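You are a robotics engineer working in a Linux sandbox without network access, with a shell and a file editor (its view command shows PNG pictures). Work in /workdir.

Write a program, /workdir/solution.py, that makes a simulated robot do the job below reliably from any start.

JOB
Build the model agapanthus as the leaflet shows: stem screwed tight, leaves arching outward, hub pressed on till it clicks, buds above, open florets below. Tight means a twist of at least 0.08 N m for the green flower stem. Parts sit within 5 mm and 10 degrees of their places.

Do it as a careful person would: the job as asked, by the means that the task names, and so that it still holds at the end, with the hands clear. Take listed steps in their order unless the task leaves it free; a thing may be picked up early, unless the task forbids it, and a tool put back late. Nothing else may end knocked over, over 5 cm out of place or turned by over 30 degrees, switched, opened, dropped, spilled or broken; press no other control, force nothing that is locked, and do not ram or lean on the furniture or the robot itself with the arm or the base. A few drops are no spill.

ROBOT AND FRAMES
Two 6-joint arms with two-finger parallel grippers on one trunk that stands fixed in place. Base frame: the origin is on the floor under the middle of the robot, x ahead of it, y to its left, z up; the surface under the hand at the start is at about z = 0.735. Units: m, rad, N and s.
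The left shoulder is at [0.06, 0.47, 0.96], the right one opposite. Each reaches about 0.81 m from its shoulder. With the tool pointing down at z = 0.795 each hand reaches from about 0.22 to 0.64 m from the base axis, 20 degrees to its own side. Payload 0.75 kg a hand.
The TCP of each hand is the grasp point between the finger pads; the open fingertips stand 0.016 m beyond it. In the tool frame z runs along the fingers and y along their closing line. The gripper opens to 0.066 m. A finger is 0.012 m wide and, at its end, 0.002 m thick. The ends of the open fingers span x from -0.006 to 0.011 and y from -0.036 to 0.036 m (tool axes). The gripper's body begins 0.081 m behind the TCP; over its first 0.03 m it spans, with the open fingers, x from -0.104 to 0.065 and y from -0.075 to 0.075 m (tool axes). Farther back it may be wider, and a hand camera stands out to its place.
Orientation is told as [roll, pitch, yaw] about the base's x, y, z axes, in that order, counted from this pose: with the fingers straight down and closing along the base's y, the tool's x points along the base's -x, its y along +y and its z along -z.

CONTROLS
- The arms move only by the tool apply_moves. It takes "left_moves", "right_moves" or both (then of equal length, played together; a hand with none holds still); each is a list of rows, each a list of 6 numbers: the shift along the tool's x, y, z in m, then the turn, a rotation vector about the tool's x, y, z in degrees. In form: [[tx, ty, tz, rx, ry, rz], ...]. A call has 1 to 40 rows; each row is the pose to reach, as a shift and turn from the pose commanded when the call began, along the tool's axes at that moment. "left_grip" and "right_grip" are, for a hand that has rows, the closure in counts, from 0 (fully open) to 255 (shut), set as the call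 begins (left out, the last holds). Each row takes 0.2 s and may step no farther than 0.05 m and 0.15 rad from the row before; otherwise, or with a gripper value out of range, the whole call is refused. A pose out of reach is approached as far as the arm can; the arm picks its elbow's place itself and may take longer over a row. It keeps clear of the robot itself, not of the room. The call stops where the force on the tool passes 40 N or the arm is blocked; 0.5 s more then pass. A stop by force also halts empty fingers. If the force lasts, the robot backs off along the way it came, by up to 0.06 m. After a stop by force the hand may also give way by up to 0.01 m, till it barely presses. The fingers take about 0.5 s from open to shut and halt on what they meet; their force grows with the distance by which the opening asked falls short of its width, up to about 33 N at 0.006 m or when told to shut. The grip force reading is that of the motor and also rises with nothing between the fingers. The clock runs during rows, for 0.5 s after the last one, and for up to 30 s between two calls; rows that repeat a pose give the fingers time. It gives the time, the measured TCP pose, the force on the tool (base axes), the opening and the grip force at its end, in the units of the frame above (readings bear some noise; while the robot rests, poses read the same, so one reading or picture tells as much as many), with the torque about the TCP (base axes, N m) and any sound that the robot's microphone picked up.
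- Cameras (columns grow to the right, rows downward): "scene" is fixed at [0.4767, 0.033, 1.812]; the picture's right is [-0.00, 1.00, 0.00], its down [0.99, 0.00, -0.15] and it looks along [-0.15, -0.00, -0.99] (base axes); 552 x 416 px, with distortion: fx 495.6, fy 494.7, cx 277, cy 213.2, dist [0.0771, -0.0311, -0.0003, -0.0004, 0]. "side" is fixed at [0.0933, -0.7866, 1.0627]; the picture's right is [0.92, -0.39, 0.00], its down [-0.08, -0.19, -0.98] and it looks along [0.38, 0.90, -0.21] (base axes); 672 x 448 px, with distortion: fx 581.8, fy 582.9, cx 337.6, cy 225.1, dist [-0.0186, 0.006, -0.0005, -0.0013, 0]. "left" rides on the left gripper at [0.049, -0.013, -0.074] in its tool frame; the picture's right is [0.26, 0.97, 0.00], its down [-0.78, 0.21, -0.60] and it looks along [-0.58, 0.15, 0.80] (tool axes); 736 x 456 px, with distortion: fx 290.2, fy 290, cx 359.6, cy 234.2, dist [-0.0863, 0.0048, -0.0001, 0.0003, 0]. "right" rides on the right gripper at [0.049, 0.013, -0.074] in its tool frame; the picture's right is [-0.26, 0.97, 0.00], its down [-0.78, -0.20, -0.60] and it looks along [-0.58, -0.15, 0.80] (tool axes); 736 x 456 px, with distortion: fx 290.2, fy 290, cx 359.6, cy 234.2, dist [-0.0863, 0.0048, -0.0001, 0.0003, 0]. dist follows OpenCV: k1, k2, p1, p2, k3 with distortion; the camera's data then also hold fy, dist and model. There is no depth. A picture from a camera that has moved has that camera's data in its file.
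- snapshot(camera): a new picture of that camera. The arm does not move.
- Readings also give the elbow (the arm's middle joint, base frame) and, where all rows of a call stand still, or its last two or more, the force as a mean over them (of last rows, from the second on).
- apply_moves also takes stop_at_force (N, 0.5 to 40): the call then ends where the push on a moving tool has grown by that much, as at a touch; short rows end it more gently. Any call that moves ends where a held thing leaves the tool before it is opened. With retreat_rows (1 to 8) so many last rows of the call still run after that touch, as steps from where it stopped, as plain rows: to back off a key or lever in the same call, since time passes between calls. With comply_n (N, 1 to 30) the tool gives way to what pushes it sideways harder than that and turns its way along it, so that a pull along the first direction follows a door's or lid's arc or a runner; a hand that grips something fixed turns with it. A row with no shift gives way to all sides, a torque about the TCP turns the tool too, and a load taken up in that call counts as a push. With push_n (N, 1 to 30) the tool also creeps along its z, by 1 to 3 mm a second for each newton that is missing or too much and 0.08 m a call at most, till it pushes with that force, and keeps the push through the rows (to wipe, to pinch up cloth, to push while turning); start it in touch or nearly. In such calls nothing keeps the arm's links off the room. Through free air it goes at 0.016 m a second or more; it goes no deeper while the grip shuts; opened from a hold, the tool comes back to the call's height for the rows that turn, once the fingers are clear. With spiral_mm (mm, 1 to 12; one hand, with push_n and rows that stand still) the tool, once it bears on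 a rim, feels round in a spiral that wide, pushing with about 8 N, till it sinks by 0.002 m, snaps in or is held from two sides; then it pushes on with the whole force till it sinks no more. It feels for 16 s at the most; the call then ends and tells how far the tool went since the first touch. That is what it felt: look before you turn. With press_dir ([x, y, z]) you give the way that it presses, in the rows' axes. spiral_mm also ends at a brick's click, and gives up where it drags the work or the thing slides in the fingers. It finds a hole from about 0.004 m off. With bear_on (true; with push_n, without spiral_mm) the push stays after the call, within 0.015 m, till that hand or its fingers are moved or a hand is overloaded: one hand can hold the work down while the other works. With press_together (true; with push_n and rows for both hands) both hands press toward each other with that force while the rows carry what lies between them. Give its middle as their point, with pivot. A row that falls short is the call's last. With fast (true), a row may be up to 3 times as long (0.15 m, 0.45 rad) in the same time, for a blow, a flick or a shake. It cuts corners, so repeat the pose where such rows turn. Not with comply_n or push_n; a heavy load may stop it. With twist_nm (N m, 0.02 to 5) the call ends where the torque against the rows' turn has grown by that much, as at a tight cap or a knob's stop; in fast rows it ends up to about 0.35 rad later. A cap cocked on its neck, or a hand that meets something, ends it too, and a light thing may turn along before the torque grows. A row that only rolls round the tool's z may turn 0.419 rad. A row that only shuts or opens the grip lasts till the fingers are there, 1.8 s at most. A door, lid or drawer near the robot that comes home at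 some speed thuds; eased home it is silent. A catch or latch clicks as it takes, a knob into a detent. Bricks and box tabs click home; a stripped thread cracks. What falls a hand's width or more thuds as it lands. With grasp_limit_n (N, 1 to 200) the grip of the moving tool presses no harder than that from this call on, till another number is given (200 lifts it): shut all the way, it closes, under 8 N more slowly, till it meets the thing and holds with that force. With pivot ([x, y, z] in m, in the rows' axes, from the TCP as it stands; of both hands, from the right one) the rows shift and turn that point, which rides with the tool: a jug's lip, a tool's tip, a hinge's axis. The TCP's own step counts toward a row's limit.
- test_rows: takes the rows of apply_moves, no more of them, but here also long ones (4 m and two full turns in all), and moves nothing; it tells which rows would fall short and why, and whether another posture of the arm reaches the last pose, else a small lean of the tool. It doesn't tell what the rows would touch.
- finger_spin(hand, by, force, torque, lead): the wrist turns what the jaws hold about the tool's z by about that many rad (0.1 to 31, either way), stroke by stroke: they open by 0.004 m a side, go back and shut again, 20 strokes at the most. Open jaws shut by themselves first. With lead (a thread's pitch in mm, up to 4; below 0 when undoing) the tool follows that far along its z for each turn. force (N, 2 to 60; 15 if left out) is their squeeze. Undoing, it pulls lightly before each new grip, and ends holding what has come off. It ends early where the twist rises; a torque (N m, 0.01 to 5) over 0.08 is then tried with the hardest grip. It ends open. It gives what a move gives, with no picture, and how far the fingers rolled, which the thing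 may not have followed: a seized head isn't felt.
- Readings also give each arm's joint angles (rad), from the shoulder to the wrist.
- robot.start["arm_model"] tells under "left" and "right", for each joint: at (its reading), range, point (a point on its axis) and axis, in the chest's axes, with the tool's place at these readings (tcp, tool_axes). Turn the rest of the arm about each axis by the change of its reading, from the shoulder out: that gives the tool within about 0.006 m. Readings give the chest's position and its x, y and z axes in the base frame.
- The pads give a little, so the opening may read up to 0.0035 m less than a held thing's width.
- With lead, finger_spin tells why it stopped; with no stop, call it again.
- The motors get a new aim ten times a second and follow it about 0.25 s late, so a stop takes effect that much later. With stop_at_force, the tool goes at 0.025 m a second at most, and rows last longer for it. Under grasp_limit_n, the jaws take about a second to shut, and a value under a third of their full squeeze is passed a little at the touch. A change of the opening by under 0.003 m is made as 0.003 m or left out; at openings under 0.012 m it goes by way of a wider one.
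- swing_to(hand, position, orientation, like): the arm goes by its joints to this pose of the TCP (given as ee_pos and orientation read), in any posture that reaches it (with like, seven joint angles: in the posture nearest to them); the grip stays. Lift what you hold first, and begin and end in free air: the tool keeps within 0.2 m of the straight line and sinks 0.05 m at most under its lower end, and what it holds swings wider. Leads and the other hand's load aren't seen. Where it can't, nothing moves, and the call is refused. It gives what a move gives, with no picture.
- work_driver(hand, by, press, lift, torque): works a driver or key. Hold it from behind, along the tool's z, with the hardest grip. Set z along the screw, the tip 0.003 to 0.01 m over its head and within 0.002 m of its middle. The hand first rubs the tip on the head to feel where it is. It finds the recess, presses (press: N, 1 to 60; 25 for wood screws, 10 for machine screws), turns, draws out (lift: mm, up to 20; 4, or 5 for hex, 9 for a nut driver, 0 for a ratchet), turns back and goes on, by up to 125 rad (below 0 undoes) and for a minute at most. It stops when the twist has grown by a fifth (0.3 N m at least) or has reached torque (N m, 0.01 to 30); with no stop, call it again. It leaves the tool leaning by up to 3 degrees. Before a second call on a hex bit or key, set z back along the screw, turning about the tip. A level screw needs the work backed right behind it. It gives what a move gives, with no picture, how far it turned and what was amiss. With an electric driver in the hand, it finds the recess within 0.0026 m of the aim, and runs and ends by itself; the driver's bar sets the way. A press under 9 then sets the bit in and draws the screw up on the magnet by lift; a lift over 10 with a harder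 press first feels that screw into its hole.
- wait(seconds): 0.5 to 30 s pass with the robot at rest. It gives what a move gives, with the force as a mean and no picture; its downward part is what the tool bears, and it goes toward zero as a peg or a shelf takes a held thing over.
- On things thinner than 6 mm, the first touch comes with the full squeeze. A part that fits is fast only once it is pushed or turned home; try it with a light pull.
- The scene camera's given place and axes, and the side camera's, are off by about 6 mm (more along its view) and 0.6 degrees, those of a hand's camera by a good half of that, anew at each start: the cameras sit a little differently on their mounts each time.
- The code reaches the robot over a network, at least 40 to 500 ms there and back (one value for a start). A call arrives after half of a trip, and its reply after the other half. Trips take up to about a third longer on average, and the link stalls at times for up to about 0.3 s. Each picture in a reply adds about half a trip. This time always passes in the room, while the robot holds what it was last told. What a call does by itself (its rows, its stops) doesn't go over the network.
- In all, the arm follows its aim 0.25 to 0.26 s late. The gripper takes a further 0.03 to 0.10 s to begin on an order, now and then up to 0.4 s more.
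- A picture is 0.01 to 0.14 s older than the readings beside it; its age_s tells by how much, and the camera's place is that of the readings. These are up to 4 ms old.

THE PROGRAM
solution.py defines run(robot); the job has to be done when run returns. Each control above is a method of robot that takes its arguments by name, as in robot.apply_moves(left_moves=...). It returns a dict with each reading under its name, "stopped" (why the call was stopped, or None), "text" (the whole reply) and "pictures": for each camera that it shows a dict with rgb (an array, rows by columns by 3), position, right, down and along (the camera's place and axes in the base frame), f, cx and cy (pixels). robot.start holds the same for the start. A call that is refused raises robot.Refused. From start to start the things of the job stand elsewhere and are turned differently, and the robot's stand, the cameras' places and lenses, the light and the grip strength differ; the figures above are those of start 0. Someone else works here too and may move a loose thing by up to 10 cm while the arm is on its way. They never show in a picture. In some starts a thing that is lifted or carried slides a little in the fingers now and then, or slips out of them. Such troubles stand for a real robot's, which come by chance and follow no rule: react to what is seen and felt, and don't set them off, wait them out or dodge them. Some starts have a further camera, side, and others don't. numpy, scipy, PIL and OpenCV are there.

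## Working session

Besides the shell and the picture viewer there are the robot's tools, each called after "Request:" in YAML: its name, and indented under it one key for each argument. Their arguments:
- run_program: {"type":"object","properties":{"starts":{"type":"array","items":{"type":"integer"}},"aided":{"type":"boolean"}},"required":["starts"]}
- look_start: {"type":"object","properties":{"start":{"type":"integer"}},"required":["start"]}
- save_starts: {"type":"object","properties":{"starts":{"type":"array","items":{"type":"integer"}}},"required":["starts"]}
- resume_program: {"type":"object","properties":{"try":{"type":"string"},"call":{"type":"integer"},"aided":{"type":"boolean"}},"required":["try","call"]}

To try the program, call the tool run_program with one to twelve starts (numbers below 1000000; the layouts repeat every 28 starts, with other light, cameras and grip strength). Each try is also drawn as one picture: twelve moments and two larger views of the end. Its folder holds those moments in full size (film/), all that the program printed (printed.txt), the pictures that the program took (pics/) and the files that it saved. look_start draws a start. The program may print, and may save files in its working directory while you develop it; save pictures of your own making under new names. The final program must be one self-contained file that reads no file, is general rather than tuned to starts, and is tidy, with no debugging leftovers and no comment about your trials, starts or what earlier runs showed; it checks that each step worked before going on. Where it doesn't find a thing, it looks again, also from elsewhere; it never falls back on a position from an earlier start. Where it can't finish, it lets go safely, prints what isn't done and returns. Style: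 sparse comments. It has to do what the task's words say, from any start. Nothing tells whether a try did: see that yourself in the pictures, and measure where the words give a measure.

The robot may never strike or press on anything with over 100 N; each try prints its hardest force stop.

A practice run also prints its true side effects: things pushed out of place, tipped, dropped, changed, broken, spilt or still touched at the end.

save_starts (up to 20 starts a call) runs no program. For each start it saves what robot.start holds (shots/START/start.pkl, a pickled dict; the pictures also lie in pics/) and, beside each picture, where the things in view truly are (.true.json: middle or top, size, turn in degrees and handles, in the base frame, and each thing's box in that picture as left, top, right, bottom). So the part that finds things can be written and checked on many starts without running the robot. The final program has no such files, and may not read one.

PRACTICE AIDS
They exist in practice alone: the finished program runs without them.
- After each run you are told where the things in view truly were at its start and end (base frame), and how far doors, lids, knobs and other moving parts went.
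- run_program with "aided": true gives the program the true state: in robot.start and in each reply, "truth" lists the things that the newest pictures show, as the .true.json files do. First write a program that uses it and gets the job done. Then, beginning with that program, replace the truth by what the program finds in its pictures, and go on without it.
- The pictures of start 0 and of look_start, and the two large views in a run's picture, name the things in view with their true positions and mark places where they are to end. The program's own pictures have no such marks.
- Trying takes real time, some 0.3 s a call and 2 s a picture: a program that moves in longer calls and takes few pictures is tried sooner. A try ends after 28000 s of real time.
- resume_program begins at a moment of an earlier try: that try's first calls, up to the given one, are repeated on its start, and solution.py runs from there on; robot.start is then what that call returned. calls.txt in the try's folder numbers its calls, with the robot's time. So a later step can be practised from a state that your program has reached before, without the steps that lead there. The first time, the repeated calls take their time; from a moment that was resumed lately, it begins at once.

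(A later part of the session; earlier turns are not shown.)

View /workdir/v/ends045.png

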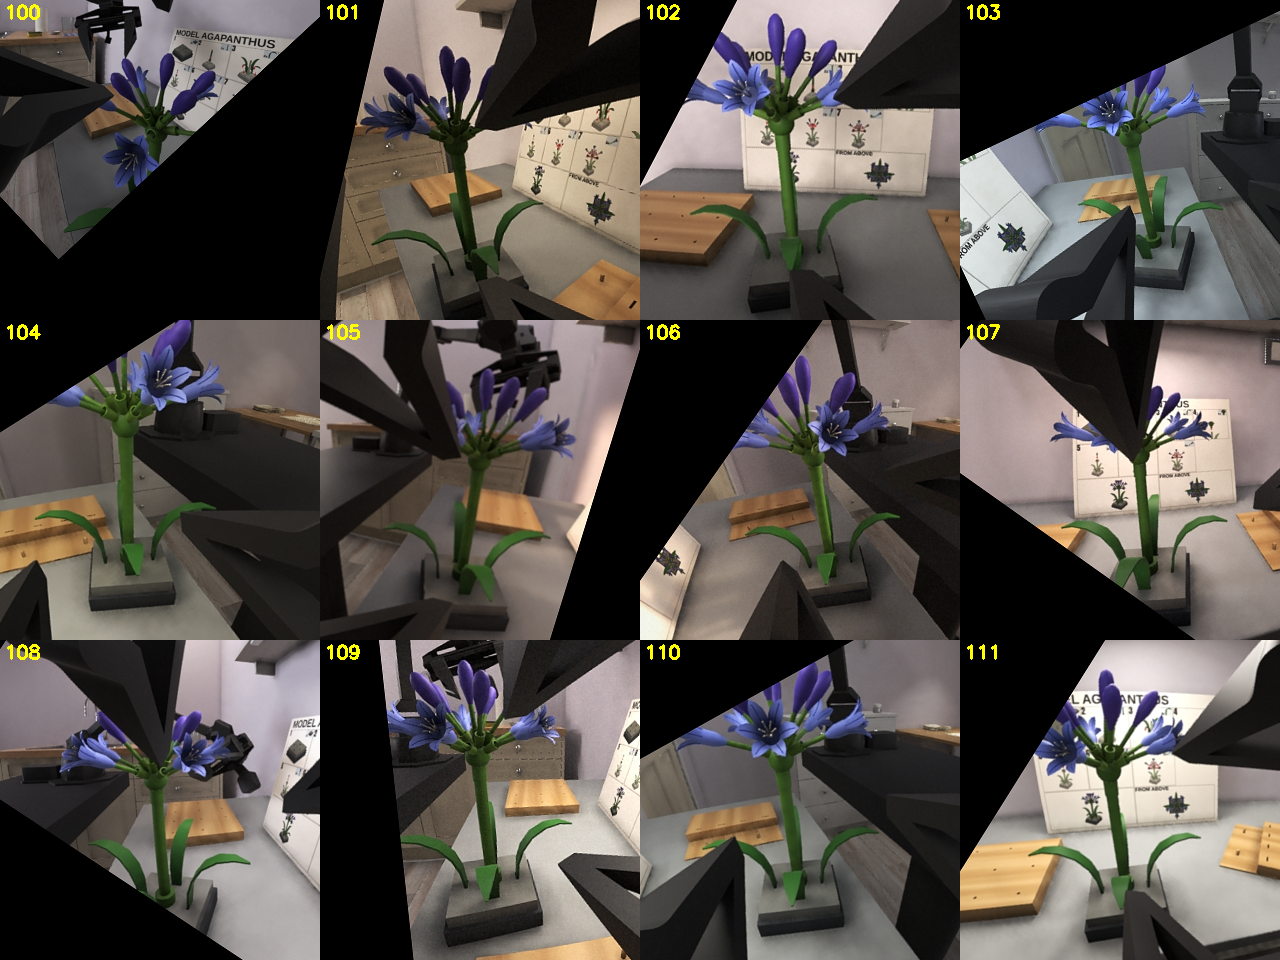

